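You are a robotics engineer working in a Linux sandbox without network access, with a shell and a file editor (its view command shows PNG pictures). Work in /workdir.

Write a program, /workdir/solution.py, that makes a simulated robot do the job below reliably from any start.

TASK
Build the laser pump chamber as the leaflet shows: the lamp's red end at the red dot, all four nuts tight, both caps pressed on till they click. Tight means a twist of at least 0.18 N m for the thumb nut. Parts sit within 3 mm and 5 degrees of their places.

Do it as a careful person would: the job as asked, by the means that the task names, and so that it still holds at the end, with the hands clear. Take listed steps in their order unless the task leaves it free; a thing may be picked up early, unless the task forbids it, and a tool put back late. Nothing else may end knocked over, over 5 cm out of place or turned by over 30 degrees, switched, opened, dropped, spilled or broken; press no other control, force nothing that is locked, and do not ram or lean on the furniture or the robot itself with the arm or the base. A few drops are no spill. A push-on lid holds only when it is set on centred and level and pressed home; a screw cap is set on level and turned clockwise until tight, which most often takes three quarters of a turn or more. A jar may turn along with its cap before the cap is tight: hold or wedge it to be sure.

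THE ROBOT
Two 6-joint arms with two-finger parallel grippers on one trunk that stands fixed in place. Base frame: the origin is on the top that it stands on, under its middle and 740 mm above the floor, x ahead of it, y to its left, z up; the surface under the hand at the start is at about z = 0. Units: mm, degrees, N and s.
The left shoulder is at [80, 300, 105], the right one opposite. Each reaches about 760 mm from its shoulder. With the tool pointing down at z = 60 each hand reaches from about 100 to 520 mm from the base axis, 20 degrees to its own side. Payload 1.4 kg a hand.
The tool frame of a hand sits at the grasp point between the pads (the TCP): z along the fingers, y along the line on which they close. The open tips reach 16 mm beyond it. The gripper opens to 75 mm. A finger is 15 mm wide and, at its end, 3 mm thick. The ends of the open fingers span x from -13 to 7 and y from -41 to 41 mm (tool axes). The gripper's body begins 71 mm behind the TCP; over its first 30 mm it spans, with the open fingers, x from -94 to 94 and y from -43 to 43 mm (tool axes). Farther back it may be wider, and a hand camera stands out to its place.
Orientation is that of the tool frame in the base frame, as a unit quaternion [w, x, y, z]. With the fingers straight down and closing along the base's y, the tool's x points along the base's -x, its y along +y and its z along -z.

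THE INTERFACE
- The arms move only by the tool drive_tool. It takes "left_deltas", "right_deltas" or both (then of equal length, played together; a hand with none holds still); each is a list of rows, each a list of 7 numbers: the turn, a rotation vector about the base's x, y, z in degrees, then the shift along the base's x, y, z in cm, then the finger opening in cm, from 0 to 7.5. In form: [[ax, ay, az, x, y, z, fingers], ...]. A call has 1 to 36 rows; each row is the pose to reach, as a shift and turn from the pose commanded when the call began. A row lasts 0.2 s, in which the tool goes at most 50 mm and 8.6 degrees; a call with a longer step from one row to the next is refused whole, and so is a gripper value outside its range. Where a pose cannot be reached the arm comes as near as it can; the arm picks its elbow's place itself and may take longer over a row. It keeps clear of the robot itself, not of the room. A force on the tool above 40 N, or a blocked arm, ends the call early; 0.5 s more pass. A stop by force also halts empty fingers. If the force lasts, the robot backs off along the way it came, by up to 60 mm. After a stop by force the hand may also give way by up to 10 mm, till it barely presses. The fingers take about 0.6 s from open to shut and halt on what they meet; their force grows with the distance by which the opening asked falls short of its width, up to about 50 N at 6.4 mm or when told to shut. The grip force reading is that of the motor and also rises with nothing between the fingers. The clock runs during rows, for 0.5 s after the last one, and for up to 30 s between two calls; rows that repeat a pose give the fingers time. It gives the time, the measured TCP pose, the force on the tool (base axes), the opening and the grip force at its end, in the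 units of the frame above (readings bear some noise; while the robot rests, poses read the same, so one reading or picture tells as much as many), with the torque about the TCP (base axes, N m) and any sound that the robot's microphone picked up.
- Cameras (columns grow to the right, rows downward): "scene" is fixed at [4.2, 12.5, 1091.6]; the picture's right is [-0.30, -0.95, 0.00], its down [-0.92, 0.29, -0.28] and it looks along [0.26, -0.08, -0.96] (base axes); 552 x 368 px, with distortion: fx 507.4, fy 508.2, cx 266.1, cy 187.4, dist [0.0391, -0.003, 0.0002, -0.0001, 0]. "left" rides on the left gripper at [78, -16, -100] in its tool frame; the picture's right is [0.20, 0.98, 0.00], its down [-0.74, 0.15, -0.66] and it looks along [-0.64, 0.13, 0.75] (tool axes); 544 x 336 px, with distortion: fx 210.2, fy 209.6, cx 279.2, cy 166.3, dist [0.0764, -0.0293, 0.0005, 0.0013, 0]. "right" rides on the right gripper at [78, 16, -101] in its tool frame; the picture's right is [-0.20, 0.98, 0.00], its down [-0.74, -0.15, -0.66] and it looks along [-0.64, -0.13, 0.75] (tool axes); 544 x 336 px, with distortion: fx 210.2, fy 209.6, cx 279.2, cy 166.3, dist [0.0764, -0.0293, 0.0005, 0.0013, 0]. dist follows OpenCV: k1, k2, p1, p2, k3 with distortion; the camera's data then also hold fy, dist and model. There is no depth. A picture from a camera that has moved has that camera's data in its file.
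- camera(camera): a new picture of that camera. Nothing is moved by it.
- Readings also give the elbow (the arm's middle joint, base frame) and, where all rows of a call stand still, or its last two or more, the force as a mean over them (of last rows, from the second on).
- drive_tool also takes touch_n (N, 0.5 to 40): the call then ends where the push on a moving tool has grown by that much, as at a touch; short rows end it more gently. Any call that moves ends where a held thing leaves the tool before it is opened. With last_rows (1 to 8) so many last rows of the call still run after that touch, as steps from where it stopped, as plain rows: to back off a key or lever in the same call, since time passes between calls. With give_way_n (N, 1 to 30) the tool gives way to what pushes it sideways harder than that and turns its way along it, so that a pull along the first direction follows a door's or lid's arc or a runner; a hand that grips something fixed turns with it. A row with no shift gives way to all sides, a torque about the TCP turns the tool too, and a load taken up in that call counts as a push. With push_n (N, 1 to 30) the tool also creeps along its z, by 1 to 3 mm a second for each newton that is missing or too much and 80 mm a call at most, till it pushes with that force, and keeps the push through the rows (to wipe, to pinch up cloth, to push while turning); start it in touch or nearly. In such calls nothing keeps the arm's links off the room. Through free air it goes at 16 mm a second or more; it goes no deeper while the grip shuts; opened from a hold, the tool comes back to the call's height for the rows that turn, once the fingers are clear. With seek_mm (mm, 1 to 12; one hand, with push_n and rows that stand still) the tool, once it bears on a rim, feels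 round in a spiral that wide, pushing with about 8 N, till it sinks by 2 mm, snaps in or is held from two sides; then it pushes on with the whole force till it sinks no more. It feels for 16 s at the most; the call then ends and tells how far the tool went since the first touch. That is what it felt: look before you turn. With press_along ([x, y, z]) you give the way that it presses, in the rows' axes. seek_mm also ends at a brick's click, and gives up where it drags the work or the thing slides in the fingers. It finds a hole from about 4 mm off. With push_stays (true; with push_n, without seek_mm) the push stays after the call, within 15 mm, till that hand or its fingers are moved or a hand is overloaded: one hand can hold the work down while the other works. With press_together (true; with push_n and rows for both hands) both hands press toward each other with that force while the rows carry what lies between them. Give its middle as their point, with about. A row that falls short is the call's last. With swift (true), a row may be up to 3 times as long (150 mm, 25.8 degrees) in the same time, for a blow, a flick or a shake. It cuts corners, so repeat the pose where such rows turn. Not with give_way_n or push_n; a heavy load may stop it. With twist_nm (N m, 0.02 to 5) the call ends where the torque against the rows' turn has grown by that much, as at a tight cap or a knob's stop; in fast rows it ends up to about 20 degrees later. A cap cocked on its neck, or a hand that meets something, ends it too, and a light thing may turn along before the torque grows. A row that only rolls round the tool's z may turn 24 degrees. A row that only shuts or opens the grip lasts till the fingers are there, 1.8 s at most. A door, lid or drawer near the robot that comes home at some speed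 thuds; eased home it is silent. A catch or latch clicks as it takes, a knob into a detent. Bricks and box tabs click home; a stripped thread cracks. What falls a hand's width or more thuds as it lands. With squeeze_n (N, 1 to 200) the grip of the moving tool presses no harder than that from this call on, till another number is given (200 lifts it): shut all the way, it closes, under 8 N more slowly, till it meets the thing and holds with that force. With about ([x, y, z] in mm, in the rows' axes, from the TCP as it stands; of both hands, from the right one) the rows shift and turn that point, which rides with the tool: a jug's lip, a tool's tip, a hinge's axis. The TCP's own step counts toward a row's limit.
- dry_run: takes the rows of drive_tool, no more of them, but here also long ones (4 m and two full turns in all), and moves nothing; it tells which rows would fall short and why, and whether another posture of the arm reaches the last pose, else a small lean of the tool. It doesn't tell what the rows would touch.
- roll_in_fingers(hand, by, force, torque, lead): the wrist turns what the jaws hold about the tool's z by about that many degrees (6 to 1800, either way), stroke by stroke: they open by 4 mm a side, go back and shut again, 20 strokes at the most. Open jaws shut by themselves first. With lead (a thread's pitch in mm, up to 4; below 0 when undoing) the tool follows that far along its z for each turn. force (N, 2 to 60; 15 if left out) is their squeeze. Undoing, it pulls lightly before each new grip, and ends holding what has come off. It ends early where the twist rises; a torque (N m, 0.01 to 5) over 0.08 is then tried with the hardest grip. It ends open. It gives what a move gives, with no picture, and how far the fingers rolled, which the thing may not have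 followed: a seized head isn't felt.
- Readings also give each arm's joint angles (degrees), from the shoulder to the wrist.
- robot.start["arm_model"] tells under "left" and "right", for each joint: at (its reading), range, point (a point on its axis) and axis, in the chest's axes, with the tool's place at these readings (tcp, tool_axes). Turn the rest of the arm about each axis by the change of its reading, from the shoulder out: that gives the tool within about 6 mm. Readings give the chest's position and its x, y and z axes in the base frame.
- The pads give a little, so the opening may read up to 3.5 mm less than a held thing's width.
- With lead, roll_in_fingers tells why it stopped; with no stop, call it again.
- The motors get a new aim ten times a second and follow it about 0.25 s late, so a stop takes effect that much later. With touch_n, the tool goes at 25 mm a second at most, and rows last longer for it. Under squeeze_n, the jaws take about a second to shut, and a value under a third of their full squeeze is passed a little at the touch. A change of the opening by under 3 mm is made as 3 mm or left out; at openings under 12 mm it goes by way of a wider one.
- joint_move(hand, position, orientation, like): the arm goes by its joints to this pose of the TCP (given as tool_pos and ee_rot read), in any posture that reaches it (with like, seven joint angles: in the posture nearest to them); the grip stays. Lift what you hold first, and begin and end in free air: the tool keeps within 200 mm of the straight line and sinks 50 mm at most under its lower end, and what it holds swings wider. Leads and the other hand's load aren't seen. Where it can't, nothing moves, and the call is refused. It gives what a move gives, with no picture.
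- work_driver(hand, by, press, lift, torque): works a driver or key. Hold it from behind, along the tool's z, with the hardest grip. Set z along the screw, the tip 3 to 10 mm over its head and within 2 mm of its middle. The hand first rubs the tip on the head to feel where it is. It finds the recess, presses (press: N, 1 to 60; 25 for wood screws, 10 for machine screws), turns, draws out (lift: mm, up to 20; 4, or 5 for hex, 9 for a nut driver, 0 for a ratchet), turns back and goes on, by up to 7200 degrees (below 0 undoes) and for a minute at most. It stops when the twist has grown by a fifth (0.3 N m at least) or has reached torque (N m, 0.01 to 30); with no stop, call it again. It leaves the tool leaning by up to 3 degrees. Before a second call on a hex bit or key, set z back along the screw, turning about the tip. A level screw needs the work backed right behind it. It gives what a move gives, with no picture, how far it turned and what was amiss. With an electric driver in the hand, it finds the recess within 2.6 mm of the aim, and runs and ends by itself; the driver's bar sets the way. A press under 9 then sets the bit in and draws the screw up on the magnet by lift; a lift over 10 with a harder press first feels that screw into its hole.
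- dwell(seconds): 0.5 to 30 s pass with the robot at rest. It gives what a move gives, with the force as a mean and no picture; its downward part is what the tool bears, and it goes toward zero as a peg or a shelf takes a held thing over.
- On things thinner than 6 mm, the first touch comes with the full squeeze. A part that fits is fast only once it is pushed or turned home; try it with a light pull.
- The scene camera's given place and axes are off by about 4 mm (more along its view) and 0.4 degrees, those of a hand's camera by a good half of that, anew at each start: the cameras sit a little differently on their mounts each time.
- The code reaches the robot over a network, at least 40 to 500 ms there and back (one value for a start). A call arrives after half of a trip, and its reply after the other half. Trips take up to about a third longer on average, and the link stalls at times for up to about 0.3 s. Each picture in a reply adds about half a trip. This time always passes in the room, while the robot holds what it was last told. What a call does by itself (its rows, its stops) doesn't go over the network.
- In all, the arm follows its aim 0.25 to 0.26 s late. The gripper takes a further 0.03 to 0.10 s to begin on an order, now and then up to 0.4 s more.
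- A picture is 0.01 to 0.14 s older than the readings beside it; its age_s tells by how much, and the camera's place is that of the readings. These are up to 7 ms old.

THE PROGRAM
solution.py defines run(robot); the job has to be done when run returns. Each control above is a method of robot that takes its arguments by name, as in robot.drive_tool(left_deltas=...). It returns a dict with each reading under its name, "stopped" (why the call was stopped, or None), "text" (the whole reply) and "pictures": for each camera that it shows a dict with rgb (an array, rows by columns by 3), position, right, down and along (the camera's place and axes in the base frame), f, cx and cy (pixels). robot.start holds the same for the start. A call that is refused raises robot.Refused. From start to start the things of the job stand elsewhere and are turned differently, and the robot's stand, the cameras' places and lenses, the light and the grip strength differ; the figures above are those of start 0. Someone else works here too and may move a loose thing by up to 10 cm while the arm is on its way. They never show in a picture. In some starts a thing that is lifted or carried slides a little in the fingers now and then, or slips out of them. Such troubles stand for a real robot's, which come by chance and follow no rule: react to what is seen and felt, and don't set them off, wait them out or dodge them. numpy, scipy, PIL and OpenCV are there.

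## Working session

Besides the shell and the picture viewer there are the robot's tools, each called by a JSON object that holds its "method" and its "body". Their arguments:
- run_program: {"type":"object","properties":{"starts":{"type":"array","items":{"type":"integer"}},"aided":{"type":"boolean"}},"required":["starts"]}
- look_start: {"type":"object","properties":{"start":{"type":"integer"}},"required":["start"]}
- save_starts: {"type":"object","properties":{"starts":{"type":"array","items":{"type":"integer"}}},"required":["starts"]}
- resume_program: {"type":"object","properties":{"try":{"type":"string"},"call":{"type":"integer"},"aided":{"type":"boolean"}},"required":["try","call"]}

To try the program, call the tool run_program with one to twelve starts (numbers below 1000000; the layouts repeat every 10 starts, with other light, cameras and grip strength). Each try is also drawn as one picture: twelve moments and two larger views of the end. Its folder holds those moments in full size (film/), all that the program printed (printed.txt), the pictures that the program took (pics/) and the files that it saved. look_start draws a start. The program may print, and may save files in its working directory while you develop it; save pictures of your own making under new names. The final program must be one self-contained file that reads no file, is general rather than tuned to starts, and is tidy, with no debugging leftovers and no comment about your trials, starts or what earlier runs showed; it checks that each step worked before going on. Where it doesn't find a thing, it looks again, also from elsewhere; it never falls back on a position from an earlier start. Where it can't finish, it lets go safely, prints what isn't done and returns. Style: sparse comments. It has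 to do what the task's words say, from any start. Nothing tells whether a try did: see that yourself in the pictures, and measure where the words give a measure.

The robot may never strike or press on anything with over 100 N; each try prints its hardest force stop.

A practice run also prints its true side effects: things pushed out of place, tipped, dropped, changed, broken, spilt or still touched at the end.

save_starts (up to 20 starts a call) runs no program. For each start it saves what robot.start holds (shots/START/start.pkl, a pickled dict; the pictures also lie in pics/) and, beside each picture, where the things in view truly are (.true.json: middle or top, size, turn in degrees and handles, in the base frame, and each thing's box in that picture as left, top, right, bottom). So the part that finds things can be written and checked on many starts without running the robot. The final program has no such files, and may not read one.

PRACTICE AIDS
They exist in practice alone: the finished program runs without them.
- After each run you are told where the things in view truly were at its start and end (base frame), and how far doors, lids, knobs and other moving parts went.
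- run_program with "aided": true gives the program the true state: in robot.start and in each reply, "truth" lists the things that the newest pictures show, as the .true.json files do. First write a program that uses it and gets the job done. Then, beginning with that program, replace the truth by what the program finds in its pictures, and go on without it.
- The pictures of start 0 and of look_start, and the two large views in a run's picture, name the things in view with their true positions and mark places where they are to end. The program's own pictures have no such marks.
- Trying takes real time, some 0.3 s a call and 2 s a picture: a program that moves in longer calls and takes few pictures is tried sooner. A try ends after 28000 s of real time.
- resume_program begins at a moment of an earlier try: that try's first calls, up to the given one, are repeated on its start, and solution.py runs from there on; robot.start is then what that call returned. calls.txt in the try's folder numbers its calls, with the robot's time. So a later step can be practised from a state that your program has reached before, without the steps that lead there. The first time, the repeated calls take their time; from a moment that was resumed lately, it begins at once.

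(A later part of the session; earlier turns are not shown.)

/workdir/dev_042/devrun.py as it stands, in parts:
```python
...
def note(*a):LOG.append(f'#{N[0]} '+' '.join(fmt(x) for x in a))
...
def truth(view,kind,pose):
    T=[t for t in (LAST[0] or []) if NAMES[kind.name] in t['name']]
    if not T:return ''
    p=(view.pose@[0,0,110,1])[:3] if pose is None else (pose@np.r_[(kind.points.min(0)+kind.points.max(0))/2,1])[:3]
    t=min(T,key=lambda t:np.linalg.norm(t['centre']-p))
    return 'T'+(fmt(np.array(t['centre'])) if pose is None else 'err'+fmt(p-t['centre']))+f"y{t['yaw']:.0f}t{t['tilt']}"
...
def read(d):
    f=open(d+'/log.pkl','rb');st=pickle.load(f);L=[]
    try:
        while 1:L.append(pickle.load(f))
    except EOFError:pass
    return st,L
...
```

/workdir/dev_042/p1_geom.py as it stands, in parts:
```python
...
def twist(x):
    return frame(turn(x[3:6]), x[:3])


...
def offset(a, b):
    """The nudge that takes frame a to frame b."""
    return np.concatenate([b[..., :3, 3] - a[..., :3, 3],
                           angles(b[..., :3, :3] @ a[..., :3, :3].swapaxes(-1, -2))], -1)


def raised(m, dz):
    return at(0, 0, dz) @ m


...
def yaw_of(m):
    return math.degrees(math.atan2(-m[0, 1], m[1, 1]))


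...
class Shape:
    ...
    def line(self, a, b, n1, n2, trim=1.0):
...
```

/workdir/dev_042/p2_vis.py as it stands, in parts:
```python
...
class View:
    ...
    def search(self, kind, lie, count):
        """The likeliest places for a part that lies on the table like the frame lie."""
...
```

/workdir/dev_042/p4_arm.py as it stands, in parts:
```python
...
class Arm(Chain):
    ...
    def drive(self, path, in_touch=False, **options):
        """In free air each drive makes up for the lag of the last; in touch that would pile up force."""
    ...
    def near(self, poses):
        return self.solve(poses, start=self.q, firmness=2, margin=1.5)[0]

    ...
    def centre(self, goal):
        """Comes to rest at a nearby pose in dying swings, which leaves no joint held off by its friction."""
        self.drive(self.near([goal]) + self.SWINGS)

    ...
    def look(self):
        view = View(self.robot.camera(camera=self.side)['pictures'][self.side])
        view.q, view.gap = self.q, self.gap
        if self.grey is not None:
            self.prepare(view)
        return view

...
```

```bash
cd /workdir && cat > dev/x12.py <<'E'
# flat insertion trials
def sA(self,arm,goal,h):
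    arm.line(raised(goal,2),10,in_touch=True)
    arm.rub(goal,(5,2),(2,-2,-3.5));arm.rub(goal,(11,2),(-2,-3.5,-3.5),h,veer=0)
def sB(self,arm,goal,h):
    arm.line(raised(goal,5),10,in_touch=True)
    arm.rub(goal,(8,4),(4.5,-0.5,-2),h,veer=0);arm.rub(goal,(5,2),(0,-2,-3.5))
def sC(self,arm,goal,h):
    edge=goal@arm.held;edge=at(*edge[:3,3],math.degrees(h))@at(-27,0)
    t=np.arange(36);I=lambda a,b:np.interp(t,a,b)
    x=I((0,7,16,27,35),(4,4,-5,-5,0))+I((0,8,12,30,35),(0,0,2.5,2.5,0))*np.sin(t*math.pi/2)
    z=I((0,2,8,24,35),(6,6,-0.5,-1,-3));th=I((0,2,18,27,35),(3,6,6,0,0))
    arm.drive(arm.near([edge@twist([a,0,b,0,-c,0])@inv(edge)@goal for a,b,c in zip(x,z,th)]),in_touch=True)
    note('   mid',offset(arm.pose,goal))
    arm.rub(goal,(5,2),(0,-2,-3.5))
_lower=Job.lower
def lower(self,arm,goal,leeway):
    if arm.kind is not FLAT:return _lower(self,arm,goal,leeway)
    h=math.radians(yaw_of(self.table.base))
    _lower(self,arm,goal,leeway)
    for rep in range(2):
      for d in (3.5,-3.5,2,-2):
        for s in STRATS:
            g=at(d,0)@goal
            arm.line(raised(arm.pose,9),10,in_touch=True)
            arm.centre(raised(g,10))
            s(self,arm,g,h)
            v=arm.look()
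            note('TRIAL',s.__name__,d,offset(arm.pose,goal),truth(v,FLAT,None))
    raise ArithmeticError('done')
STRATS=(sA,sB,sC)
Job.lower=lower
Job.free_hands=lambda s:None
Job.park=lambda s,a,_p=Job.park:None if a.kind else _p(s,a)
E
./sol.sh 042_start137 114 "'/workdir/dev/x12.py'"; cat solution.py; sed -n 90,130p dev/devrun.py
```

```text
import sys;sys.path.insert(0,'/workdir/dev')
import devrun
def run(robot):devrun.main(robot,'/workdir/dev/x12.py',('042_start137',114))
        return call
def main(robot,extra=None,state=None):
    if extra:open('extra.py','w').write(open(extra).read())
    load(extra);t=time.process_time();SAVE[0]='.'
    if state:state=glob.glob('/workdir/runs/%s*/state_%d.pkl'%state)[0];open('from.txt','w').write(state)
    try:go(Rec(robot),state)
    except Exception:note(traceback.format_exc());print(traceback.format_exc()[-600:])
    finally:note('cpu',time.process_time()-t);open('notes.txt','w').write('\n'.join(LOG)+'\n')
if __name__=='__main__':
    load(sys.argv[1]+'/extra.py' if os.path.exists(sys.argv[1]+'/extra.py') else None);os.system('rm -rf /tmp/shots;mkdir -p /tmp/shots');SHOT[0]='/tmp/shots'
    d=sys.argv[1];state=open(d+'/from.txt').read() if os.path.exists(d+'/from.txt') else None
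    R=Replay(d,int(sys.argv[2]) if len(sys.argv)>2 else 1e9)
    if len(sys.argv)>3:
        n0=int(state.split('_')[-1][:-4]) if state else 0
        c=[n for n in sorted(int(f.split('_')[-1][:-4]) for f in glob.glob(d+'/state_*.pkl')) if n<int(sys.argv[3])]
        if c:state=f'{d}/state_{c[-1]}.pkl';R.L=R.L[c[-1]-n0:]
    try:go(R,state)
    except End:pass
    finally:open('/tmp/notes.txt','w').write('\n'.join(LOG)+'\n')
```

{"method": "resume_program", "body": {"try": "042_start137", "call": 114, "aided": true}}

```text
start 137: the program ran to its end; ended at 813 s after 166 calls; force stops 0; side effects: head dish is still touched; picture: runs/043_start137/film.png
truly, at the start (base frame, mm): tube saddle middle [312.0, -180.0, 12.0], turned -81.0 degrees; tube clamp middle [291.0, -273.0, 9.0], turned -88.0 degrees; tube saddle middle [268.0, -238.0, 12.0], turned -90.0 degrees; tube clamp middle [385.0, -353.0, 9.0], turned -110.0 degrees; flat reflector middle [420.0, 181.0, 7.0], turned -24.0 degrees; arched reflector middle [447.0, 324.0, 15.0], turned 13.0 degrees; laser rod middle [326.0, 286.0, 20.0], turned -90.0 degrees; arc lamp middle [278.0, 286.0, 20.0], turned -90.0 degrees; chamber cover middle [449.0, -236.0, 13.0], turned -88.0 degrees; thumb nut middle [484.0, 56.0, 8.0], turned -69.0 degrees; thumb nut middle [423.0, 6.0, 8.0], turned -92.0 degrees; thumb nut middle [471.0, -9.0, 8.0], turned -124.0 degrees; thumb nut middle [469.0, -77.0, 8.0], turned -97.0 degrees; blue port cap middle [421.0, 71.0, 11.0], turned -97.0 degrees; orange port cap middle [486.0, 103.0, 11.0], turned -81.0 degrees; tube rest middle [303.0, 286.0, 10.0], turned -90.0 degrees
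truly, at the end (base frame, mm): tube saddle middle [334.0, -55.0, 32.0], turned -90.0 degrees; tube clamp middle [291.0, -273.0, 9.0], turned -88.0 degrees; tube saddle middle [332.0, 55.0, 32.0], turned -90.0 degrees; tube clamp middle [385.0, -353.0, 9.0], turned -110.0 degrees; flat reflector middle [333.0, 0.0, 27.0], turned -90.0 degrees; arched reflector middle [447.0, 324.0, 15.0], turned 13.0 degrees; laser rod middle [326.0, 286.0, 20.0], turned -90.0 degrees; arc lamp middle [278.0, 286.0, 20.0], turned -90.0 degrees; chamber cover middle [449.0, -236.0, 13.0], turned -88.0 degrees; thumb nut middle [484.0, 56.0, 8.0], turned -69.0 degrees; thumb nut middle [423.0, 6.0, 8.0], turned -92.0 degrees; thumb nut middle [471.0, -9.0, 8.0], turned -124.0 degrees; thumb nut middle [469.0, -77.0, 8.0], turned -97.0 degrees; blue port cap middle [421.0, 71.0, 11.0], turned -97.0 degrees; orange port cap middle [486.0, 103.0, 11.0], turned -81.0 degrees; tube rest middle [303.0, 286.0, 10.0], turned -90.0 degrees
Gave up: done.
Not done: flat reflector, laser rod, lamp, arched reflector, right clamp, left clamp, cover, far right thumb nut, blue cap, orange cap.
```

```bash
cd /workdir && grep -E "TRIAL|mid|EVENT|home|along" runs/043_start137/notes.txt | cut -c1-120
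```

```text
#134   home [-1.8 1.7 -0.3 0.5 0.5 -0.0]
#135   along [-0.6 1.2 -0.3 0.4 0.3 -0.0]
#141 TRIAL sA 3.50 [-1.7 0.6 -0.2 0.2 -0.1 0.1] T[335.0 1.0 30.0]y-90t0
#147 TRIAL sB 3.50 [-5.5 2.0 -1.1 0.3 0.6 -0.0] T[339.0 0.0 30.0]y-90t0
#151    mid [1.3 -0.0 -0.6 0.1 0.4 0.1]
#153 TRIAL sC 3.50 [-5.4 1.5 -0.5 0.1 0.7 -0.1] T[340.0 1.0 30.0]y-90t1
#159 TRIAL sA -3.50 [-0.0 0.8 -0.0 0.3 1.2 0.1] T[335.0 0.0 30.0]y-90t1
#165 TRIAL sB -3.50 [-0.2 1.9 -0.0 0.5 0.9 -0.0] T[335.0 -1.0 30.0]y-90t1
#169    mid [0.2 0.2 -0.6 -0.1 0.5 0.1]
#171 TRIAL sC -3.50 [2.5 1.4 -0.6 0.1 0.5 0.0] T[332.0 1.0 30.0]y-90t0
#177 TRIAL sA 2 [-3.3 0.5 0.1 0.1 0.8 0.1] T[338.0 1.0 30.0]y-90t1
#183 TRIAL sB 2 [-3.0 2.0 0.3 0.3 0.6 0.1] T[337.0 -1.0 30.0]y-90t1
#187    mid [1.4 0.3 -0.3 0.0 0.0 0.2]
#189 TRIAL sC 2 [-2.8 1.0 -0.3 0.2 0.3 -0.0] T[337.0 1.0 30.0]y-90t0
#195 TRIAL sA -2 [-0.2 1.1 0.1 0.1 0.8 -0.0] T[335.0 1.0 30.0]y-90t1
#201 TRIAL sB -2 [-0.8 2.4 -1.0 0.5 0.7 -0.0] T[335.0 -1.0 30.0]y-90t1
#205    mid [0.6 0.7 -0.3 0.1 0.4 0.1]
#207 TRIAL sC -2 [0.5 1.4 -0.3 0.2 0.5 -0.0] T[334.0 1.0 30.0]y-90t1
#213 TRIAL sA 3.50 [-6.4 1.7 -0.7 0.3 0.8 -0.1] T[341.0 0.0 30.0]y-90t1
#219 TRIAL sB 3.50 [-5.4 1.3 -2.4 0.3 0.6 0.1] T[340.0 1.0 30.0]y-90t1
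#223    mid [2.1 -0.2 -0.3 -0.2 -0.1 -0.0]
#225 TRIAL sC 3.50 [-0.9 1.4 -0.8 0.1 -0.4 0.2] T[333.0 -1.0 28.0]y-90t1
#231 TRIAL sA -3.50 [1.5 0.7 -0.1 0.4 0.6 -0.0] T[333.0 1.0 28.0]y-90t1
#237 TRIAL sB -3.50 [1.7 1.7 -1.3 0.3 0.4 0.1] T[333.0 1.0 28.0]y-90t0
#241    mid [-1.5 0.6 -0.5 -0.1 1.0 0.1]
#243 TRIAL sC -3.50 [1.9 1.6 -1.1 0.2 0.6 0.0] T[333.0 1.0 28.0]y-90t0
#249 TRIAL sA 2 [-0.3 0.9 -0.4 0.2 -0.1 0.2] T[333.0 0.0 28.0]y-90t1
#255 TRIAL sB 2 [-3.3 3.1 -2.8 0.8 0.7 0.1] T[338.0 -1.0 30.0]y-90t1
#259    mid [1.5 0.7 -0.7 0.0 0.0 0.1]
#261 TRIAL sC 2 [-0.6 1.4 -1.5 0.2 -0.3 0.2] T[333.0 0.0 28.0]y-90t1
#267 TRIAL sA -2 [1.5 0.9 -0.0 0.2 0.3 -0.0] T[333.0 1.0 27.0]y-90t0
#273 TRIAL sB -2 [0.5 1.8 -1.1 0.3 0.3 -0.0] T[333.0 0.0 27.0]y-90t0
#277    mid [-0.9 1.1 -0.3 -0.0 0.7 -0.0]
#279 TRIAL sC -2 [1.2 2.0 -1.1 0.3 0.3 -0.0] T[333.0 0.0 27.0]y-90t0
```

```bash
cd /workdir && cat > /tmp/fl.py <<'E'
import glob,re,numpy as np
def V(s):return [np.array(list(map(float,m.split()))) for m in re.findall(r'\[([-\d. ]+)\]',s)]
rows=[]
for d in sorted(glob.glob('/workdir/runs/0[34][0-9]_*/notes.txt')):
    L=open(d).read().split('\n');cur=None
    for l in L:
        if ' plan ' in l:
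            cur=dict(d=d.split('/')[-2],h=[],ev=[],lean=float(l.split('[')[0].split()[-1])) if 'plan flat' in l else None
            if cur:rows.append(cur)
        elif cur:
            if 'gripped' in l and '[' in l:cur['g']=V(l)[1][2]
            elif ' hold flat' in l:cur['h'].append(V(l)[0][2]);cur.setdefault('te',[]).append(V(l)[1][2] if len(V(l))>1 else np.nan)
            elif 'AGAIN' in l:cur['ev'].append('A')
            elif ' seated' in l:cur['ev'].append('s%.1f/%.1f'%(V(l)[0][0],V(l)[0][2]))
            elif ' home' in l:cur['ev'].append('h%.1f'%V(l)[0][2])
            elif 'PLACED' in l:cur['ev'].append('P'+l.split('T[')[-1] if 'T[' in l else 'P')
rows=[r for r in rows if 'g' in r and len(r['h'])>1 and r['ev']]
for r in sorted(rows,key=lambda r:r['g']-sum(r['h'][:2])):
    print(r['d'][:3],r['d'][9:],'g%.1f'%r['g'],'deep%.1f'%(r['g']-sum(r['h'][:2])),'te%.1f'%r['te'][1],'l%.0f'%r['lean'],' '.join(r['ev'])[:70])
E
python3 /tmp/fl.py
```

```text
Traceback (most recent call last):
  File "/tmp/fl.py", line 15, in <module>
    elif ' home' in l:cur['ev'].append('h%.1f'%V(l)[0][2])
                                               ~~~~^^^
IndexError: list index out of range
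```

```bash
cd /workdir && sed -i "s/elif ' home' in l:/elif '  home' in l:/; s/elif ' seated' in l:/elif '  seated' in l:/" /tmp/fl.py && python3 /tmp/fl.py
```

```text
031 85 g-1.7 deep-3.1 te0.2 l8 h-0.6 s-0.1/-0.9 P333.0 -51.0 27.0]y-90t0
042 141 g0.7 deep-2.7 te0.4 l10 h0.1 s1.0/0.2 P333.0 -50.0 27.0]y-90t0
042 145 g-0.7 deep-2.0 te-0.6 l10 h0.1 s-0.6/-0.4 P333.0 -50.0 27.0]y-90t0
032 112 g-0.8 deep-1.1 te-0.5 l10 h1.8 s0.3/1.0 P333.0 -49.0 27.0]y-90t0
039 113 g-1.0 deep-1.1 te0.7 l0 h0.2 s0.1/-0.0 P333.0 2.0 27.0]y-90t0
042 140 g-1.1 deep-1.1 te-0.0 l26 h1.3 s1.4/0.3 P333.0 -1.0 27.0]y-90t0
042 136 g-0.0 deep-0.6 te-0.4 l0 h-2.3 s-0.6/-0.5 P333.0 1.0 27.0]y-90t0
042 145 g-0.9 deep-0.6 te-1.9 l16 h-9.9 A
032 108 g-0.2 deep-0.6 te0.2 l5 h0.6 s0.5/0.4 P333.0 1.0 27.0]y-90t0
039 115 g-0.8 deep-0.4 te0.2 l10 h0.2 s0.1/0.3 P333.0 -49.0 27.0]y-90t0
031 99 g2.1 deep-0.3 te0.9 l0 h-0.0 s-0.5/-0.3 P333.0 1.0 27.0]y-90t0
032 109 g-0.2 deep-0.2 te-1.2 l0 h-12.0 A
030 87 g1.0 deep-0.1 te-0.4 l0 h-0.5 s-0.1/-0.7 P333.0 2.0 27.0]y-90t0
042 143 g1.3 deep-0.1 te-0.8 l5 h0.2 s0.1/-0.5 P333.0 -1.0 27.0]y-90t0
030 82 g-0.1 deep-0.1 te-0.9 l10 h0.2 s0.4/-0.0 P333.0 -49.0 27.0]y-90t0
039 118 g-0.4 deep-0.1 te-0.7 l0 h-0.0 s-0.0/-0.4 P333.0 1.0 27.0]y-90t0
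031 91 g1.1 deep-0.1 te0.1 l10 h0.6 s-0.2/0.3 P333.0 -50.0 27.0]y-90t0
031 96 g0.6 deep-0.0 te-0.9 l0 h0.0 s-0.4/0.3 P333.0 1.0 27.0]y-90t0
030 85 g-0.0 deep0.4 te3.2 l11 h-4.2 A h1.2 s0.2/0.3 P333.0 -50.0 27.0]y-90t0
042 145 g0.0 deep0.4 te-0.9 l3 h-12.5 A
030 86 g1.2 deep0.4 te-0.6 l0 h0.6 s-0.5/0.7 P333.0 1.0 27.0]y-90t0
032 106 g-0.2 deep0.5 te-0.7 l0 h0.4 s-0.8/-0.3 P333.0 1.0 27.0]y-90t0
042 145 g0.3 deep0.7 te-1.6 l5 h-11.8 A
032 111 g1.3 deep0.7 te-0.2 l10 h-0.6 s0.2/-0.8 P333.0 -50.0 27.0]y-90t0
032 109 g2.2 deep0.7 te-3.2 l11 h-0.2 s-0.9/-0.1 P333.0 0.0 27.0]y-90t0
039 122 g1.4 deep0.9 te-0.9 l10 h-0.8 s0.2/-1.4 P333.0 -49.0 27.0]y-90t0
032 102 g-0.4 deep0.9 te-0.3 l10 h-0.9 s0.9/-1.3 P333.0 -49.0 27.0]y-90t0
042 146 g0.1 deep1.0 te0.3 l0 h-0.7 s0.3/-1.0 P333.0 1.0 27.0]y-90t0
030 78 g0.8 deep1.0 te-0.3 l0 h-0.7 s-0.7/-0.2 P333.0 1.0 27.0]y-90t0
032 110 g1.9 deep1.0 te-1.5 l0 h-1.1 s-0.1/-1.3 P333.0 1.0 27.0]y-90t0
039 114 g0.8 deep1.0 te-0.8 l10 h-0.7 s0.2/0.0 P333.0 -50.0 27.0]y-90t0
042 142 g1.1 deep1.0 te-2.2 l5 h-1.1 s1.3/-1.1 P333.0 -49.0 27.0]y-90t0
030 83 g1.5 deep1.2 te-0.7 l0 h-1.2 s-0.3/-1.3 P333.0 1.0 27.0]y-90t0
039 116 g0.9 deep1.2 te-1.1 l0 h-0.6 s-0.9/-0.5 P333.0 0.0 27.0]y-90t0
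030 77 g1.2 deep1.3 te0.1 l0 h0.6 s-0.5/-0.1 P333.0 1.0 27.0]y-90t0
031 97 g2.5 deep1.3 te-1.1 l0 h-0.5 s0.5/-0.6 P333.0 0.0 27.0]y-90t0
042 144 g0.4 deep1.4 te-1.9 l5 h-1.3 s0.3/-1.0 P333.0 -49.0 27.0]y-90t0
030 80 g1.3 deep1.5 te-1.2 l0 h-0.6 s-1.2/-1.2 P333.0 0.0 27.0]y-90t0
030 85 g0.8 deep1.6 te4.9 l10 h-14.3 A h-14.0 A h-12.7 A h-13.2 A
031 93 g2.5 deep1.6 te-0.2 l0 h-0.7 s-1.5/-0.9 P333.0 0.0 27.0]y-90t0
031 95 g-0.2 deep1.6 te0.1 l10 h-1.2 s-0.4/-2.0 P333.0 -49.0 27.0]y-90t0
039 121 g0.7 deep1.7 te-0.5 l10 h-1.4 s0.1/-2.3 A h-1.1 s-0.5/-2.1 P333.0 -49.0 27.0]y-90t0
042 139 g1.0 deep1.7 te-0.6 l0 h-0.9 s0.6/-1.4 P333.0 1.0 27.0]y-90t0
031 98 g1.1 deep1.7 te-0.7 l0 h-1.8 s-1.5/-2.5 A h-1.1 s-1.1/-2.5 P333.0 1.0 27.0]y-90t0
039 123 g0.4 deep1.8 te-0.4 l0 h-1.6 s-2.2/-1.6 P333.0 1.0 27.0]y-90t0
030 89 g0.9 deep1.8 te-0.5 l0 h0.2 s-0.6/-1.3 P333.0 0.0 27.0]y-90t0
031 90 g1.6 deep1.8 te-0.8 l0 h-1.9 s-0.6/-2.5 A h-1.0 s-0.8/-2.3 P333.0 0.0 27.0]y-90t0
035 64 g1.3 deep1.8 te-0.9 l10 h-0.5 s-0.4/-0.9 P333.0 -49.0 27.0]y-90t0
039 117 g1.8 deep1.8 te-0.9 l0 h-0.3 s-1.3/-1.0 P333.0 1.0 27.0]y-90t0
042 135 g1.5 deep1.8 te-0.7 l10 h-1.3 s1.3/-0.1 A h1.0 s-0.2/-0.2 P333.0 -50.0 27.0]y-90t0
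039 119 g1.8 deep1.9 te-0.1 l0 h-1.0 s-1.4/-1.8 P333.0 1.0 27.0]y-90t0
031 100 g1.2 deep2.0 te-0.8 l0 h-1.0 s-1.8/-1.1 P333.0 1.0 27.0]y-90t0
032 103 g1.4 deep2.0 te-0.6 l20 h-1.6 s-0.1/-2.1 P333.0 1.0 27.0]y-90t0
042 145 g1.6 deep2.0 te-0.1 l11 h-0.4 s-4.8/-1.3 A h-1.6 s-2.9/-1.6 P337.0 -50.0 29.0]y-90t3
030 84 g2.1 deep2.2 te0.1 l10 h-1.3 s-0.7/-1.9 P333.0 -49.0 27.0]y-90t0
030 88 g1.6 deep2.2 te-0.3 l0 h-1.6 s0.6/-2.0 P333.0 1.0 27.0]y-90t0
031 94 g1.3 deep2.3 te-0.5 l10 h-2.8 s-1.5/-2.9 A h-0.9 s-0.6/-1.8 P333.0 -51.0 27.0]y-90t0
032 107 g1.9 deep2.3 te-0.3 l0 h-0.6 s-0.5/-1.2 P333.0 1.0 27.0]y-90t0
043 137 g1.1 deep2.3 te-0.8 l0 h-0.3
030 81 g1.8 deep2.4 te-0.3 l10 h-1.8 s-0.3/-2.2 P333.0 -50.0 27.0]y-90t0
031 92 g1.3 deep2.4 te-0.1 l10 h-1.6 s-0.0/-1.6 P333.0 -51.0 27.0]y-90t0
039 124 g1.1 deep2.5 te-0.2 l10 h-1.9 s-1.1/-1.5 P333.0 -50.0 27.0]y-90t0
039 120 g2.3 deep2.6 te-0.1 l0 h-1.5 s-0.8/-2.4 A h-1.0 s-1.5/-2.4 P333.0 1.0 27.0]y-90t0
032 105 g1.5 deep2.6 te-0.2 l10 h-1.4 s-1.3/-1.8 P336.0 -49.0 29.0]y-90t3
033 104 g1.2 deep2.7 te-0.8 l10 h-2.0 s1.3/-2.2 P333.0 -50.0 27.0]y-90t0
042 137 g1.6 deep2.7 te-0.2 l0 h-0.3 s-5.6/-1.0 A h-1.1 s-3.0/-1.4 P336.0 1.0 29.0]y-90t3
```

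```bash
cd /workdir && cat dev/ed.py; grep -nE "PRINT|DROP|  lies| plan |set down" runs/042_start142/notes.txt | cut -c1-150 | head -48; grep -B6 -A3 "held up" runs/042_start137/notes.txt | cut -c1-170 | head -30
```

```text
def sub(f,a,b,n=1):
    s=open(f).read();assert a in s,(f,a);open(f,'w').write(s.replace(a,b,n))
def between(f,a,b,new):
    s=open(f).read();i=s.index(a);j=s.index(b,i) if b else len(s);open(f,'w').write(s[:i]+new+s[j:])
p1,p2,p3,p4,p5,p6=['/workdir/dev/'+x+'.py' for x in('p1_geom','p2_vis','p3_kin','p4_arm','p5_world','p6_job')]
6:#41 plan saddle 1.61 right 16 0.09 [0.0 0.0 23.0] -0.77 -0.40 [334.2 -102.8 43.2] 0.00
11:#52 DROP saddle 0.83 [334.4 -126.5 87.4]
12:#53 PRINT Trouble with the right saddle: test drop.
17:#65   lies [337.2 -124.3 27.8] 89.87 Terr[1.1 2.1 -1.2]y-75t90
18:#65   lies [296.5 -218.4 -0.1] 0.11 Terr[-0.5 2.6 -0.1]y-92t0
19:#66 plan saddle 3.76 right 16 0.11 [20.0 0.0 23.0] -2.37 -0.40 [314.2 -102.7 43.2] 0.00
34:#108 plan saddle 25.22 right 16 49.95 [-50.3 15.5 12.0] 14.12 120.00 [290.0 330.0 40.9] 69.79
40:#120   set down [-0.6 0.2 9.5 -0.2 0.2 0.2] [0.8 0.4 -0.2]
44:#131   lies [283.5 378.8 6.5] 89.91 Terr[4.9 2.7 -2.5]y20t90
45:#138 plan saddle 22.32 left 16 0.82 [0.0 17.0 12.0] -71.03 180.00 [230.0 -330.0 22.2] 64.00
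51:#152   set down [-1.6 4.2 -2.5 2.6 0.6 -0.2] [0.0 1.8 0.8]
55:#163   lies [234.1 -348.4 7.7] 88.65 Terr[-0.9 0.6 -1.0]y-90t90
56:#199 plan saddle 0.70 right 16 1.42 [0.0 17.0 12.0] -0.17 -0.00 [260.0 -300.0 26.0] 0.00
62:#211   set down [-0.3 -0.3 2.2 -0.1 0.0 0.2] [0.5 1.0 -0.8]
66:#220   lies [260.6 -286.9 9.1] 89.58 Terr[-0.4 1.1 0.2]y-90t90
67:#266 plan saddle 1.12 right 16 0.42 [0.0 17.0 12.0] 0.04 -0.00 [260.0 -270.0 26.0] 0.00
73:#278   set down [-0.2 -0.5 1.1 0.1 -0.2 -0.1] [-0.7 -0.2 -0.3]
77:#287   lies [260.2 -256.9 8.1] 89.96 Terr[0.3 2.1 -0.9]y-89t90
78:#333 plan saddle 0.93 right 16 0.31 [0.0 17.0 12.0] 0.20 30.00 [260.0 -300.0 26.0] 0.00
85:#347   set down [0.1 -0.2 1.8 -0.0 -0.0 -0.2] [-0.4 0.1 -1.0]
89:#357   lies [252.8 -289.6 7.7] 89.69 Terr[-0.2 2.0 -1.2]y-60t90
90:#403 plan saddle 1.32 right 16 0.32 [0.0 17.0 12.0] 29.94 60.00 [260.0 -300.0 26.0] 0.00
96:#416   set down [0.0 -0.4 0.4 -0.1 0.0 -0.5] [0.1 0.8 0.4]
100:#425   lies [248.0 -294.4 8.2] 89.16 Terr[0.5 1.6 -0.6]y-29t90
101:#425 PRINT Trouble with the left saddle: the saddle does not come to lie as it should.
102:#434 plan saddle 15.29 right 16 0.87 [-0.0 17.0 12.0] 60.28 90.00 [230.0 -120.0 22.2] 64.00
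107:#446   set down [-2.3 -2.4 1.9 -0.5 2.2 -0.0] [-1.0 0.6 3.3]
112:#456   lies [246.7 -120.3 8.7] 89.33 Terr[1.7 1.7 -0.2]y0t90
113:#478 plan saddle 22.18 right 6 12.02 [-3.3 17.8 12.0] 89.97 150.00 [200.0 360.0 22.9] 64.61
119:#491 PRINT Trouble with the left saddle: the right arm was held up on its way.
121:#516 plan saddle 22.60 left 6 11.87 [-9.3 17.8 12.0] -90.09 -90.00 [230.0 -120.0 22.9] 64.61
127:#530   set down [-2.5 0.7 -0.4 0.4 1.8 -0.9] [-1.6 -1.7 1.2]
131:#540   lies [237.3 -106.5 0.1] 0.71 Terr[1.2 2.4 0.1]y-3t0
132:#541 plan saddle 4.32 right 16 5.19 [-1.4 0.0 23.4] 86.66 -0.40 [333.6 5.2 43.6] 5.00
137:#553 DROP saddle 0.99 [335.0 4.4 93.5]
138:#554 PRINT Trouble with the left saddle: test drop.
142:#562   lies [335.0 5.0 20.5] 0.97 Terr[2.0 1.2 0.5]y-90t0
143:#563 plan saddle 5.89 left 16 9.85 [17.2 0.0 23.7] -0.72 -0.72 [352.3 5.2 44.2] 9.85
147:#568 plan flat reflector 4.92 left 16 10.03 [0.0 2.8 20.2] -1.79 -90.40 [334.6 -46.0 40.4] 10.00
152:#579 DROP flat reflector 0.08 [455.1 125.2 39.2]
153:#580 PRINT Trouble with the flat reflector: test drop.
157:#589   lies [452.4 124.2 -2.6] 2.52 Terr[1.5 0.5 -3.1]y-2t0
158:#590 plan flat reflector 5.35 left 16 5.19 [0.0 17.4 19.9] -2.53 -90.40 [334.7 -31.4 40.1] 5.00
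174:#615 plan laser rod 4.58 right 16 0.03 [0.0 10.0 11.0] 82.73 89.60 [347.5 -58.9 54.7] 0.00
190:#638 plan lamp 3.86 right 16 0.02 [0.0 -0.0 11.0] 81.47 89.60 [321.6 -48.7 54.7] 0.00
206:#663 plan arched reflector 3.97 left 16 9.89 [0.0 2.8 30.7] 6.49 -90.40 [334.6 -46.0 60.9] 10.00
223:#689 plan clamp 2.78 right 16 0.34 [39.0 0.0 20.0] 7.75 -0.40 [373.2 -103.1 64.2] 0.00
228:#699 DROP clamp 0.86 [340.2 -120.0 92.4]
#729 plan orange cap 8.04 left 16 25.02 [-5.9 3.4 22.8] -30.00 -0.63 [356.3 -107.8 43.0] 25.00
#731 refit orange cap 0.85 1.00 0.90 [-1.0 2.3 -1.6 0.0 -0.1 0.0] Terr[0.8 -1.2 -2.2]y-81t0
#734 refit orange cap 0.63 1.00 0.82 [1.5 -1.1 0.3 0.0 -0.0 0.0] Terr[2.3 -2.3 -1.9]y-81t0
#737 gripped [0.0 -0.2 -0.2 0.1 0.0 0.1] [-2.5 0.4 -2.4 0.0 0.1 -0.2] 16.80
#739 hold orange cap 0.85 [0.4 0.1 0.0 0.0 -0.8 -0.0] 16.80 Terr[2.6 -2.4 -1.4]y-81t1
#740 lagging [1.3 -3.0 7.5 -1.7 -0.8 0.4] [-1.0 4.0 -2.6]
#741 PRINT Trouble with the orange cap: the left arm was held up on its way.
#747 plan orange cap 8.03 left 16 25.10 [-5.9 3.4 22.8] -30.00 -0.63 [356.3 -107.8 43.0] 25.00
#749 refit orange cap 0.86 1.00 0.89 [-1.9 -0.2 -0.8 0.0 -0.0 0.0] Terr[1.4 -1.5 -2.7]y-81t0
#752 refit orange cap 0.73 1.00 0.85 [-0.0 -0.2 -0.7 -0.0 -0.0 -0.0] Terr[1.3 -1.7 -3.4]y-81t0
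```

```bash
cd /workdir && cat dev/p2_vis.py
```

```text
# ---------------------------------------------------------------- pictures

CELL = 3
GRID = np.mgrid[110:600:CELL, -500:460:CELL, 0:1].transpose(3, 1, 2, 0)[0].astype(float)


class View:
    """One picture of a hand camera, whose frame is pose."""

    def __init__(self, picture):
        self.image = picture['rgb'].astype(np.float32)
        self.focal = np.array([picture['f'], picture.get('fy', picture['f'])])
        self.centre = np.array([picture['cx'], picture['cy']])
        self.dist = np.array(picture.get('dist', np.zeros(5)), float)
        self.free = np.zeros(self.image.shape[:2], bool)
        self.free[3:-3, 3:-3] = True
        self.pose, self.colours = np.eye(4), None

    def classify(self, grey):
        """Sorts the pixels by colour, given how a grey as bright as the table looks."""
        f = np.log(cv2.GaussianBlur(self.image, (0, 0), 0.8) + 4) - grey
        light, a, b = f.mean(2), f[..., 0] - f[..., 1], f[..., 2] - f[..., 1]
        plain = np.hypot(a, b) < 0.13
        self.colours = {
            'white': plain & (light > 0.05) & (light + 14 * (a - b) > 1.1), 'grey': plain & (a > -0.07) & (light > -0.2),
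            'black': (light < -0.2) & (a > -0.06) & (a < 0.15) & (b > -0.15),
            'gold': (a > -0.05) & (a < 0.2 - 0.25 * b) & (b < -0.42), 'orange': (a > 0.2 - 0.25 * b) & (b < -0.45),
            'red': (a > 0.55) & (b > -0.4), 'pink': (a > 0.12) & (b > 0.08),
            'blue': (a < -0.3) & (b > 0.42), 'green': (a < -0.32) & (b < -0.14)}

    def blobs(self, colour, z):
        _, _, stats, middles = cv2.connectedComponentsWithStats((self.colours[colour] & self.free).astype(np.uint8))
        middles = middles[1:][stats[1:, 4] > 50]
        return self.on_level(middles, z) if len(middles) else []

    def from_above(self, layer, z):
        """A layer of the picture laid onto the table's grid at height z; 0.4 where nothing is seen."""
        points = apply(inv(self.pose), GRID + z * UP).astype(np.float32)
        pixels = self.project(points).astype(np.float32)
        pixels[(points[..., 2] < 30) | ((points * points).sum(2) > 430 ** 2)] = -9
        return cv2.remap(np.where(self.free, layer, 0.4).astype(np.float32), pixels, None, cv2.INTER_LINEAR,
                         borderValue=0.4)

    def search(self, kind, lie, count):
        """The likeliest places for a part that lies on the table like the frame lie."""
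        if (self.colours[kind.patches[0][0]] & self.free).sum() < 40:
            return []
        boxes = [apply(lie, box) for _, box in kind.patches_at(lie)]
        maps = [np.minimum(*(self.from_above(self.colours[colour], z) for z in (box[:, 2].min(), box[:, 2].max())))
                for (colour, _), box in zip(kind.patches, boxes)]
        cells = np.argwhere(cv2.blur(maps[0], (2, 2)) > 0.7)
        if len(cells) < 4:
            return []
        half = int(np.linalg.norm(np.vstack(boxes)[:, :2], axis=1).max() / CELL) + 5
        window = tuple(slice(max(lo - 2 * half, 0), hi + 2 * half) for lo, hi in zip(cells.min(0), cells.max(0)))
        grid = GRID[window]
        yaws = np.arange(0, 360 / (len(kind.spins) if abs(lie[2, 2]) > 0.9 else 1), 15 if half < 13 else 6)
        scores = np.zeros((len(yaws),) + grid.shape[:2], np.float32)
        for score, yaw in zip(scores, yaws):
            for layer, box in zip(maps, boxes):
                inner = np.zeros((2 * half + 1,) * 2, np.uint8)
                hull = cv2.convexHull((8 * (apply(at(0, 0, 0, yaw), box)[:, 1::-1] / CELL + half)).astype(np.int32))
                cv2.fillConvexPoly(inner, hull, 1, shift=3)
                band = cv2.dilate(inner, None, iterations=3) - cv2.dilate(inner, None)
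                score += cv2.filter2D(layer[window], -1, inner / inner.sum() - band / band.sum()) / len(maps)
        found, best = [], scores.max(0)
        while len(found) < count and best.max() > 0.35:
            i, j = np.unravel_index(best.argmax(), best.shape)
            place, pivot = at(*grid[i, j], yaws[scores[:, i, j].argmax()]), boxes[0].mean(0)
            spins = (0, -6, 6, -12, 12) if norm(pivot[:2]) > 30 else (0,)
            found.append([place @ at(*pivot, spin) @ at(*-pivot) @ lie for spin in spins])
            best[np.linalg.norm(grid - grid[i, j], axis=2) < 18] = 0
        return sum(found, [])

    def filling(self, kind, m):
        """The share of the part's patches that is in view, and the share of that in the right colour."""
        seen, right = [], []
        for colour, box in kind.patches_at(m):
            points = apply(inv(self.pose) @ m, cloud([box], 4))
            pixels = self.project(points)
            free = self.lookup(self.free, pixels) & (points[:, 2] > 15)
            seen.append(free.mean())
            right.append((self.lookup(self.colours[colour], pixels) & free).mean())
        return min(seen[0], np.mean(seen)), min(right[0] / (seen[0] + 1e-6), sum(right) / (sum(seen) + 1e-6))

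    def strays(self, colour, points):
        """How many millimetres each point of the world is from where the picture has that colour."""
        gaps = cv2.distanceTransform((~(self.free & self.colours[colour])).astype(np.uint8), cv2.DIST_L2, 3)
        points = apply(inv(self.pose), points)
        pixels = self.project(points)
        gap = self.lookup(gaps, pixels) * points[..., 2] / self.focal[0]
        return np.where(self.lookup(self.free, pixels) & (points[..., 2] > 15), gap, np.nan)

    def distance(self, m):
        return norm(m[:3, 3] - self.pose[:3, 3])

    def hide(self, shape, m):
        self.free &= ~self.silhouette([points for _, points in shape.solids], m, 2)

    def project(self, points):
        z = np.maximum(points[..., 2], 1e-3)
        x, y = points[..., 0] / z, points[..., 1] / z
        r = np.minimum(x * x + y * y, 2.6)
        k1, k2, p1, p2, k3 = self.dist
        g = 1 + r * (k1 + r * (k2 + r * k3))
        return np.stack([x * g + 2 * p1 * x * y + p2 * (r + 2 * x * x),
                         y * g + p1 * (r + 2 * y * y) + 2 * p2 * x * y], -1) * self.focal + self.centre

    def on_level(self, pixels, z):
        """Where the rays through these pixels meet a level plane, in the world."""
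        k = np.array([[self.focal[0], 0, self.centre[0]], [0, self.focal[1], self.centre[1]], [0, 0, 1]])
        flat = cv2.undistortPoints(np.array(pixels, float).reshape(-1, 1, 2), k, self.dist).reshape(-1, 2)
        rays = np.c_[flat, np.ones(len(flat))] @ self.pose[:3, :3].T
        return self.pose[:3, 3] + rays * ((z - self.pose[2, 3]) / np.minimum(rays[:, 2:], -1e-3))

    def lookup(self, layer, pixels):
        h, w = self.free.shape
        i = np.clip(pixels.round(), 0, [w - 1, h - 1]).astype(int)
        return layer[i[..., 1], i[..., 0]]

    def silhouette(self, pieces, m, grow=0):
        mask = np.zeros(self.free.shape, np.uint8)
        for points in pieces:
            points = apply(inv(self.pose) @ m, points)
            if points[:, 2].max() > 10:
                points[:, 2] = np.maximum(points[:, 2], 10)
                hull = cv2.convexHull((8 * self.project(points).clip(-3000, 3000)).astype(np.int32))
                cv2.fillConvexPoly(mask, hull, 1, shift=3)
        return (cv2.dilate(mask, np.ones((2 * grow + 1,) * 2, np.uint8)) if grow else mask) > 0

    def outline(self, shape, m, others):
        """A shape's visible edge points, their pixels and their normals; frames are in the camera's axes."""
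        points, tangents = shape.edges(inv(m)[:3, 3])
        seen = apply(m, points)
        pixels = self.project(seen)
        step = self.project(apply(m, points + 0.2 * tangents)) - pixels
        ok = self.lookup(self.free, pixels) & (seen[:, 2] > 15)
        ok &= np.linalg.norm(step, axis=1) * seen[:, 2] > 0.05 * self.focal[0]
        for other, pose in others:
            back = inv(pose)
            ok[ok] = ~other.hides(back[:3, 3], apply(back, seen[ok]), -0.1)
        step = unit(step[ok])
        return points[ok], pixels[ok], np.c_[-step[:, 1], step[:, 0]]

    def outlines(self, items):
        """The outline of each fitted model in a list of (shape, frame, fitted); the rest only hide them."""
        models = [(shape, inv(self.pose) @ m) for shape, m, _ in items]
        for i, (_, _, fitted) in enumerate(items):
            if fitted:
                outline = self.outline(*models[i], models[:i] + models[i + 1:])
                if len(outline[0]):
                    yield i, *outline

    def snap(self, pixels, normals, reach):
        """Distance along each normal to the likeliest image edge, and a weight for it."""
        k = np.arange(-reach - 1.5, reach + 1.6, 0.5)
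        grid = pixels[:, None] + normals[:, None] * k[:, None]
        along = np.c_[normals[:, 1], -normals[:, 0]][:, None]
        line = sum(cv2.remap(self.image, (grid + a * along).astype(np.float32), None, cv2.INTER_CUBIC,
                             borderMode=cv2.BORDER_REPLICATE) for a in (-1.2, 0, 1.2)) / 3
        slope = np.linalg.norm(line[:, 3:-1] + line[:, 4:] - line[:, :-4] - line[:, 1:-3], axis=2) / 2
        before, mid, after, k = slope[:, :-2], slope[:, 1:-1], slope[:, 2:], k[3:-3]
        score = ((mid >= before) & (mid > after)) * mid / (mid + 25) * np.exp(-0.5 * (k / (0.7 * reach)) ** 2)
        rows, i = np.arange(len(pixels)), score.argmax(1)
        a, b, c = before[rows, i], mid[rows, i], after[rows, i]
        found = score.max(1) > 0
        return found * (k[i] + 0.25 * (a - c) / np.minimum(a - 2 * b + c, -1e-6)), found * b * b / (b * b + 144)


def fit(views, items, sigma, reaches=(5, 3, 2, 2), start=None):
    """Finds the parameters x, near zero by sigma, that lay the models' edges on those of the pictures.

    items(x) lists the models. Returns x and the share of the edge points that match.
    """
    sigma = np.array(sigma, float)
    x = np.zeros(len(sigma)) if start is None else np.array(start, float)
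    share = 0.0
    for reach in reaches:
        varied = [items(x + d) for d in 0.01 * np.eye(len(x))]
        rows = []
        for view in views:
            camera = inv(view.pose)
            for i, points, pixels, normals in view.outlines(items(x)):
                moved = np.array([view.project(apply(camera @ v[i][1], points)) - pixels for v in varied])
                rows.append((100 * (moved * normals).sum(2).T, *view.snap(pixels, normals, reach)))
        if sum(len(r[0]) for r in rows) < 12:
            return x, 0.0
        jac, error, weight = (np.concatenate(a) for a in zip(*rows))
        step = np.zeros(len(x))
        for scale in np.geomspace(reach / 2, max(0.45, reach / 5), 5):
            w = weight / (1 + ((error - jac @ step) / scale) ** 2) ** 2 / 0.36
            step = np.linalg.solve(jac.T @ (jac * w[:, None]) + np.diag(sigma ** -2),
                                   jac.T @ (w * error) - x / sigma ** 2)
        x = x + step
        share = float((weight * np.exp(-0.5 * ((error - jac @ step) / 0.7) ** 2)).mean())
    return x, share


def best_fit(views, items, sigma, tries, reaches=(6, 4, 3, 2), enough=0.68):
    best = (np.zeros(len(sigma)), 0.0)
    for i in range(tries):
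        start = RANDOM.normal(size=len(sigma)) * sigma * 0.6 * (i > 0)
        best = max(best, fit(views, items, sigma, reaches, start), key=lambda r: r[1])
        if best[1] > enough:
            break
    return fit(views, items, sigma, (2,), best[0])


def fit_part(views, kind, pose, sigma, others=(), tries=4, within=np.eye(4), **options):
    """Fits a part near its likely pose in the frame within. Returns that pose and how well the pictures agree.

    A tube looks much the same when slid along its axis, so it is tried from several places.
    """
    hiding, fits = [(shape, m, False) for shape, m in others], []
    for slide in (0, 3, -3, 6, -6, 9, -9) if kind.axis == 1 and tries > 1 else (0,):
        start = pose @ at(0, slide)
        x, share = best_fit(views, lambda x: [(kind.shape, within @ nudge(start, x), True)] + hiding, sigma,
                            1 if slide else tries, **options)
        fits.append((kind.align(nudge(start, x), pose), share - 0.004 * abs(slide)))
    return max(fits, key=lambda f: f[1])
```

```bash
cd /workdir && cat > /tmp/rl.py <<'E'
import glob,re
for d in sorted(glob.glob('/workdir/runs/0[34][0-9]_*/notes.txt')):
    L=open(d).read().split('\n');last=None;plan=None;sd=None
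    for l in L:
        if ' plan ' in l:plan=l;sd=None
        if 'set down' in l:sd=l
        if '  lies' in l and sd and plan:
            if float(plan.split()[-1])>45 and re.search('saddle|clamp',plan):
                print(d.split('/')[-2][:3],d.split('/')[-2][9:],plan.replace('plan ',''),'|',sd.split('down')[1].split(']')[0],'|',l.split('lies')[1].split('Terr')[0])
            sd=None
E
python3 /tmp/rl.py | cut -c1-200
```

```text
030 84 #95 saddle 13.72 right 16 0.62 [-0.0 17.0 12.0] -2.47 90.00 [230.0 -150.0 22.2] 64.00 |  [-2.2 0.5 0.6 -0.6 2.4 0.6 |  [245.4 -156.0 9.1] 90.06 
030 84 #152 saddle 12.74 right 16 0.57 [0.0 17.0 12.0] 142.05 90.00 [230.0 -150.0 22.2] 64.00 |  [-2.6 -1.5 0.2 -0.8 2.3 0.9 |  [245.9 -152.7 9.5] 89.70 
030 84 #179 saddle 15.07 right 16 0.34 [-38.0 17.0 12.0] -86.90 -30.00 [200.0 90.0 22.2] 64.00 |  [-0.7 -2.3 1.5 -1.2 0.4 0.1 |  [175.4 121.5 9.0] 89.85 
030 84 #206 saddle 16.59 left 16 0.17 [0.0 17.0 12.0] -30.45 -90.00 [230.0 0.0 22.2] 64.00 |  [-1.8 2.8 -0.6 0.4 2.0 0.2 |  [233.3 0.4 1.3] 1.47 
030 89 #100 saddle 12.59 right 16 0.06 [12.7 17.0 12.0] 147.42 -0.00 [260.0 -210.0 22.2] 64.00 |  [-0.3 -1.0 4.9 -0.7 -0.2 0.6 |  [272.7 -197.5 8.0] 90.75 
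030 89 #124 saddle 3.12 right 16 0.82 [-0.0 17.0 12.0] -1.04 -0.00 [260.0 -180.0 22.2] 64.00 |  [-0.2 -1.8 3.0 -1.0 -0.4 0.4 |  [262.1 -175.1 -0.3] 0.29 
032 103 #115 saddle 8.35 left 16 0.89 [0.0 17.0 12.0] -29.07 30.00 [410.0 360.0 22.2] 64.00 |  [-1.3 0.7 4.4 0.9 0.2 -0.1 |  [411.6 360.1 -2.4] 0.75 
032 104 #108 saddle 6.29 right 16 11.72 [-3.3 0.0 -5.8] 13.77 -120.00 [260.0 -240.0 56.1] 60.00 |  [-1.0 -0.5 0.7 -0.7 0.1 0.4 |  [319.8 -218.3 -0.4] 0.13 
032 105 #101 saddle 16.57 left 16 12.72 [0.0 17.0 12.0] -23.01 -90.00 [230.0 -30.0 22.2] 64.00 |  [-3.1 1.5 -1.2 1.0 3.2 -0.4 |  [240.1 -26.0 0.9] 0.13 
032 105 #377 clamp 11.68 right 16 0.24 [0.0 17.0 9.0] -84.75 60.00 [320.0 -330.0 21.0] 64.00 |  [-2.1 0.1 4.5 0.5 1.5 0.6 |  [327.1 -331.6 -1.9] 1.61 
032 106 #407 clamp 5.06 right 16 0.82 [0.0 17.0 9.0] 85.61 -0.00 [260.0 -180.0 21.0] 64.00 |  [-0.6 -1.4 4.7 -1.2 -0.3 0.7 |  [259.0 -178.2 0.6] 0.91 
032 107 #103 saddle 7.32 right 16 0.23 [-0.0 17.0 12.0] -11.67 -0.00 [200.0 -90.0 22.2] 64.00 |  [0.1 -3.7 0.7 -2.7 0.2 -1.1 |  [199.9 -82.7 0.9] 0.54 
032 107 #441 clamp 4.98 right 16 0.32 [0.0 17.0 9.0] -37.56 -0.00 [260.0 -180.0 21.0] 64.00 |  [-0.6 -2.7 3.1 -1.6 -0.2 0.4 |  [257.2 -171.1 0.1] 0.21 
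032 108 #114 saddle 14.69 left 16 3.22 [0.0 17.0 12.0] -6.22 30.00 [200.0 -120.0 22.2] 64.00 |  [-1.2 1.5 4.4 1.1 0.2 -0.4 |  [201.5 -119.8 0.4] 0.34 
032 108 #427 clamp 3.30 right 16 0.65 [12.7 17.0 9.0] 42.23 30.00 [290.0 -330.0 21.0] 64.00 |  [-1.8 1.9 2.8 2.1 1.0 -0.0 |  [279.7 -345.5 -1.5] 1.10 
032 109 #132 saddle 19.56 right 16 0.70 [-0.0 17.0 12.0] 2.68 90.00 [230.0 30.0 22.2] 64.00 |  [-3.0 -1.1 -2.1 -1.0 2.6 0.2 |  [236.0 24.2 0.4] 0.13 
032 111 #162 saddle 13.26 right 10 11.98 [34.7 17.8 12.0] 16.64 60.00 [230.0 -30.0 22.9] 64.61 |  [-2.7 2.3 -1.4 2.8 1.6 -1.2 |  [221.4 -69.1 1.3] 0.35 
032 112 #397 clamp 2.74 right 16 5.75 [-0.0 17.0 9.0] 26.98 -60.00 [350.0 -270.0 21.0] 64.00 |  [-2.3 -0.4 3.7 -0.4 1.7 -0.4 |  [354.0 -269.0 0.5] 0.13 
042 139 #289 clamp 2.38 right 16 0.48 [0.0 -0.0 -8.0] 9.35 60.00 [320.0 -300.0 21.0] 64.00 |  [-2.3 1.2 3.6 0.6 1.6 1.0 |  [319.3 -304.4 7.5] 89.17 
042 139 #313 clamp 5.33 right 16 1.09 [-0.0 17.0 9.0] -118.69 -30.00 [290.0 -180.0 21.0] 64.00 |  [-0.5 -1.3 4.9 -1.1 0.5 -0.8 |  [293.1 -168.8 0.3] 0.22 
042 140 #304 clamp 5.72 right 16 1.35 [38.0 17.0 9.0] 61.49 -30.00 [290.0 -180.0 21.0] 64.00 |  [-2.8 -0.8 5.0 -1.2 1.1 -0.4 |  [324.7 -195.0 -0.6] 0.07 
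042 142 #108 saddle 25.22 right 16 49.95 [-50.3 15.5 12.0] 14.12 120.00 [290.0 330.0 40.9] 69.79 |  [-0.6 0.2 9.5 -0.2 0.2 0.2 |  [283.5 378.8 6.5] 89.91 
042 142 #138 saddle 22.32 left 16 0.82 [0.0 17.0 12.0] -71.03 180.00 [230.0 -330.0 22.2] 64.00 |  [-1.6 4.2 -2.5 2.6 0.6 -0.2 |  [234.1 -348.4 7.7] 88.65 
042 142 #434 saddle 15.29 right 16 0.87 [-0.0 17.0 12.0] 60.28 90.00 [230.0 -120.0 22.2] 64.00 |  [-2.3 -2.4 1.9 -0.5 2.2 -0.0 |  [246.7 -120.3 8.7] 89.33 
042 142 #516 saddle 22.60 left 6 11.87 [-9.3 17.8 12.0] -90.09 -90.00 [230.0 -120.0 22.9] 64.61 |  [-2.5 0.7 -0.4 0.4 1.8 -0.9 |  [237.3 -106.5 0.1] 0.71 
042 142 #789 clamp 6.11 right 16 4.96 [-0.0 17.0 9.0] 1.99 30.00 [290.0 -360.0 21.0] 64.00 |  [-1.3 1.4 2.7 1.7 1.0 0.6 |  [290.2 -366.9 -0.1] 0.49 
042 143 #475 clamp 4.26 right 16 0.21 [0.0 -0.0 -8.0] 159.62 30.00 [290.0 -330.0 21.0] 64.00 |  [-4.1 1.8 2.2 1.8 1.1 -0.3 |  [296.4 -338.1 8.0] 89.05 
042 143 #500 clamp 1.21 right 16 0.95 [25.3 17.0 9.0] 29.50 60.00 [320.0 -300.0 21.0] 64.00 |  [-2.0 0.5 4.1 0.4 1.4 1.0 |  [310.2 -325.6 0.1] 0.95 
042 145 #88 saddle 16.54 right 16 0.29 [12.7 17.0 12.0] 17.95 -30.00 [200.0 120.0 22.2] 64.00 |  [-1.4 -3.8 1.2 -2.0 0.6 0.1 |  [220.0 127.1 7.7] 90.02 
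042 145 #117 saddle 17.28 right 16 0.23 [-38.0 17.0 12.0] 150.00 90.00 [230.0 30.0 22.2] 64.00 |  [-2.2 -1.2 -1.6 -1.0 2.6 0.0 |  [236.2 64.5 0.4] 0.25 
042 145 #703 clamp 3.86 right 16 0.64 [0.0 17.0 9.0] -1.13 -0.00 [260.0 -240.0 21.0] 64.00 |  [-0.5 -2.3 1.7 -1.6 -0.6 0.8 |  [259.5 -230.9 -0.4] 0.33 
042 146 #91 saddle 13.86 right 6 0.57 [-25.3 20.0 12.0] 0.25 150.00 [230.0 120.0 23.5] 64.00 |  [-0.1 -6.5 -1.9 -3.2 0.7 0.1 |  [216.2 150.3 -2.4] 0.08 
042 146 #145 saddle 7.68 right 16 11.88 [16.0 17.8 12.0] 11.16 30.00 [200.0 -120.0 22.9] 64.61 |  [0.8 -4.2 1.6 -2.9 -1.4 0.2 |  [212.1 -109.8 0.6] 0.03 
042 146 #404 clamp 3.44 right 16 10.25 [-0.0 17.0 9.0] 33.37 -0.00 [350.0 -180.0 21.0] 64.00 |  [-1.8 -3.0 -11.0 -3.6 2.2 0.2 |  [358.2 -161.7 7.7] 90.21 
042 146 #430 clamp 4.09 right 16 0.31 [0.0 17.0 9.0] -2.24 -0.00 [260.0 -180.0 21.0] 64.00 |  [-0.7 -2.2 3.4 -1.5 -0.4 0.6 |  [260.6 -172.2 -1.6] 0.52 
```

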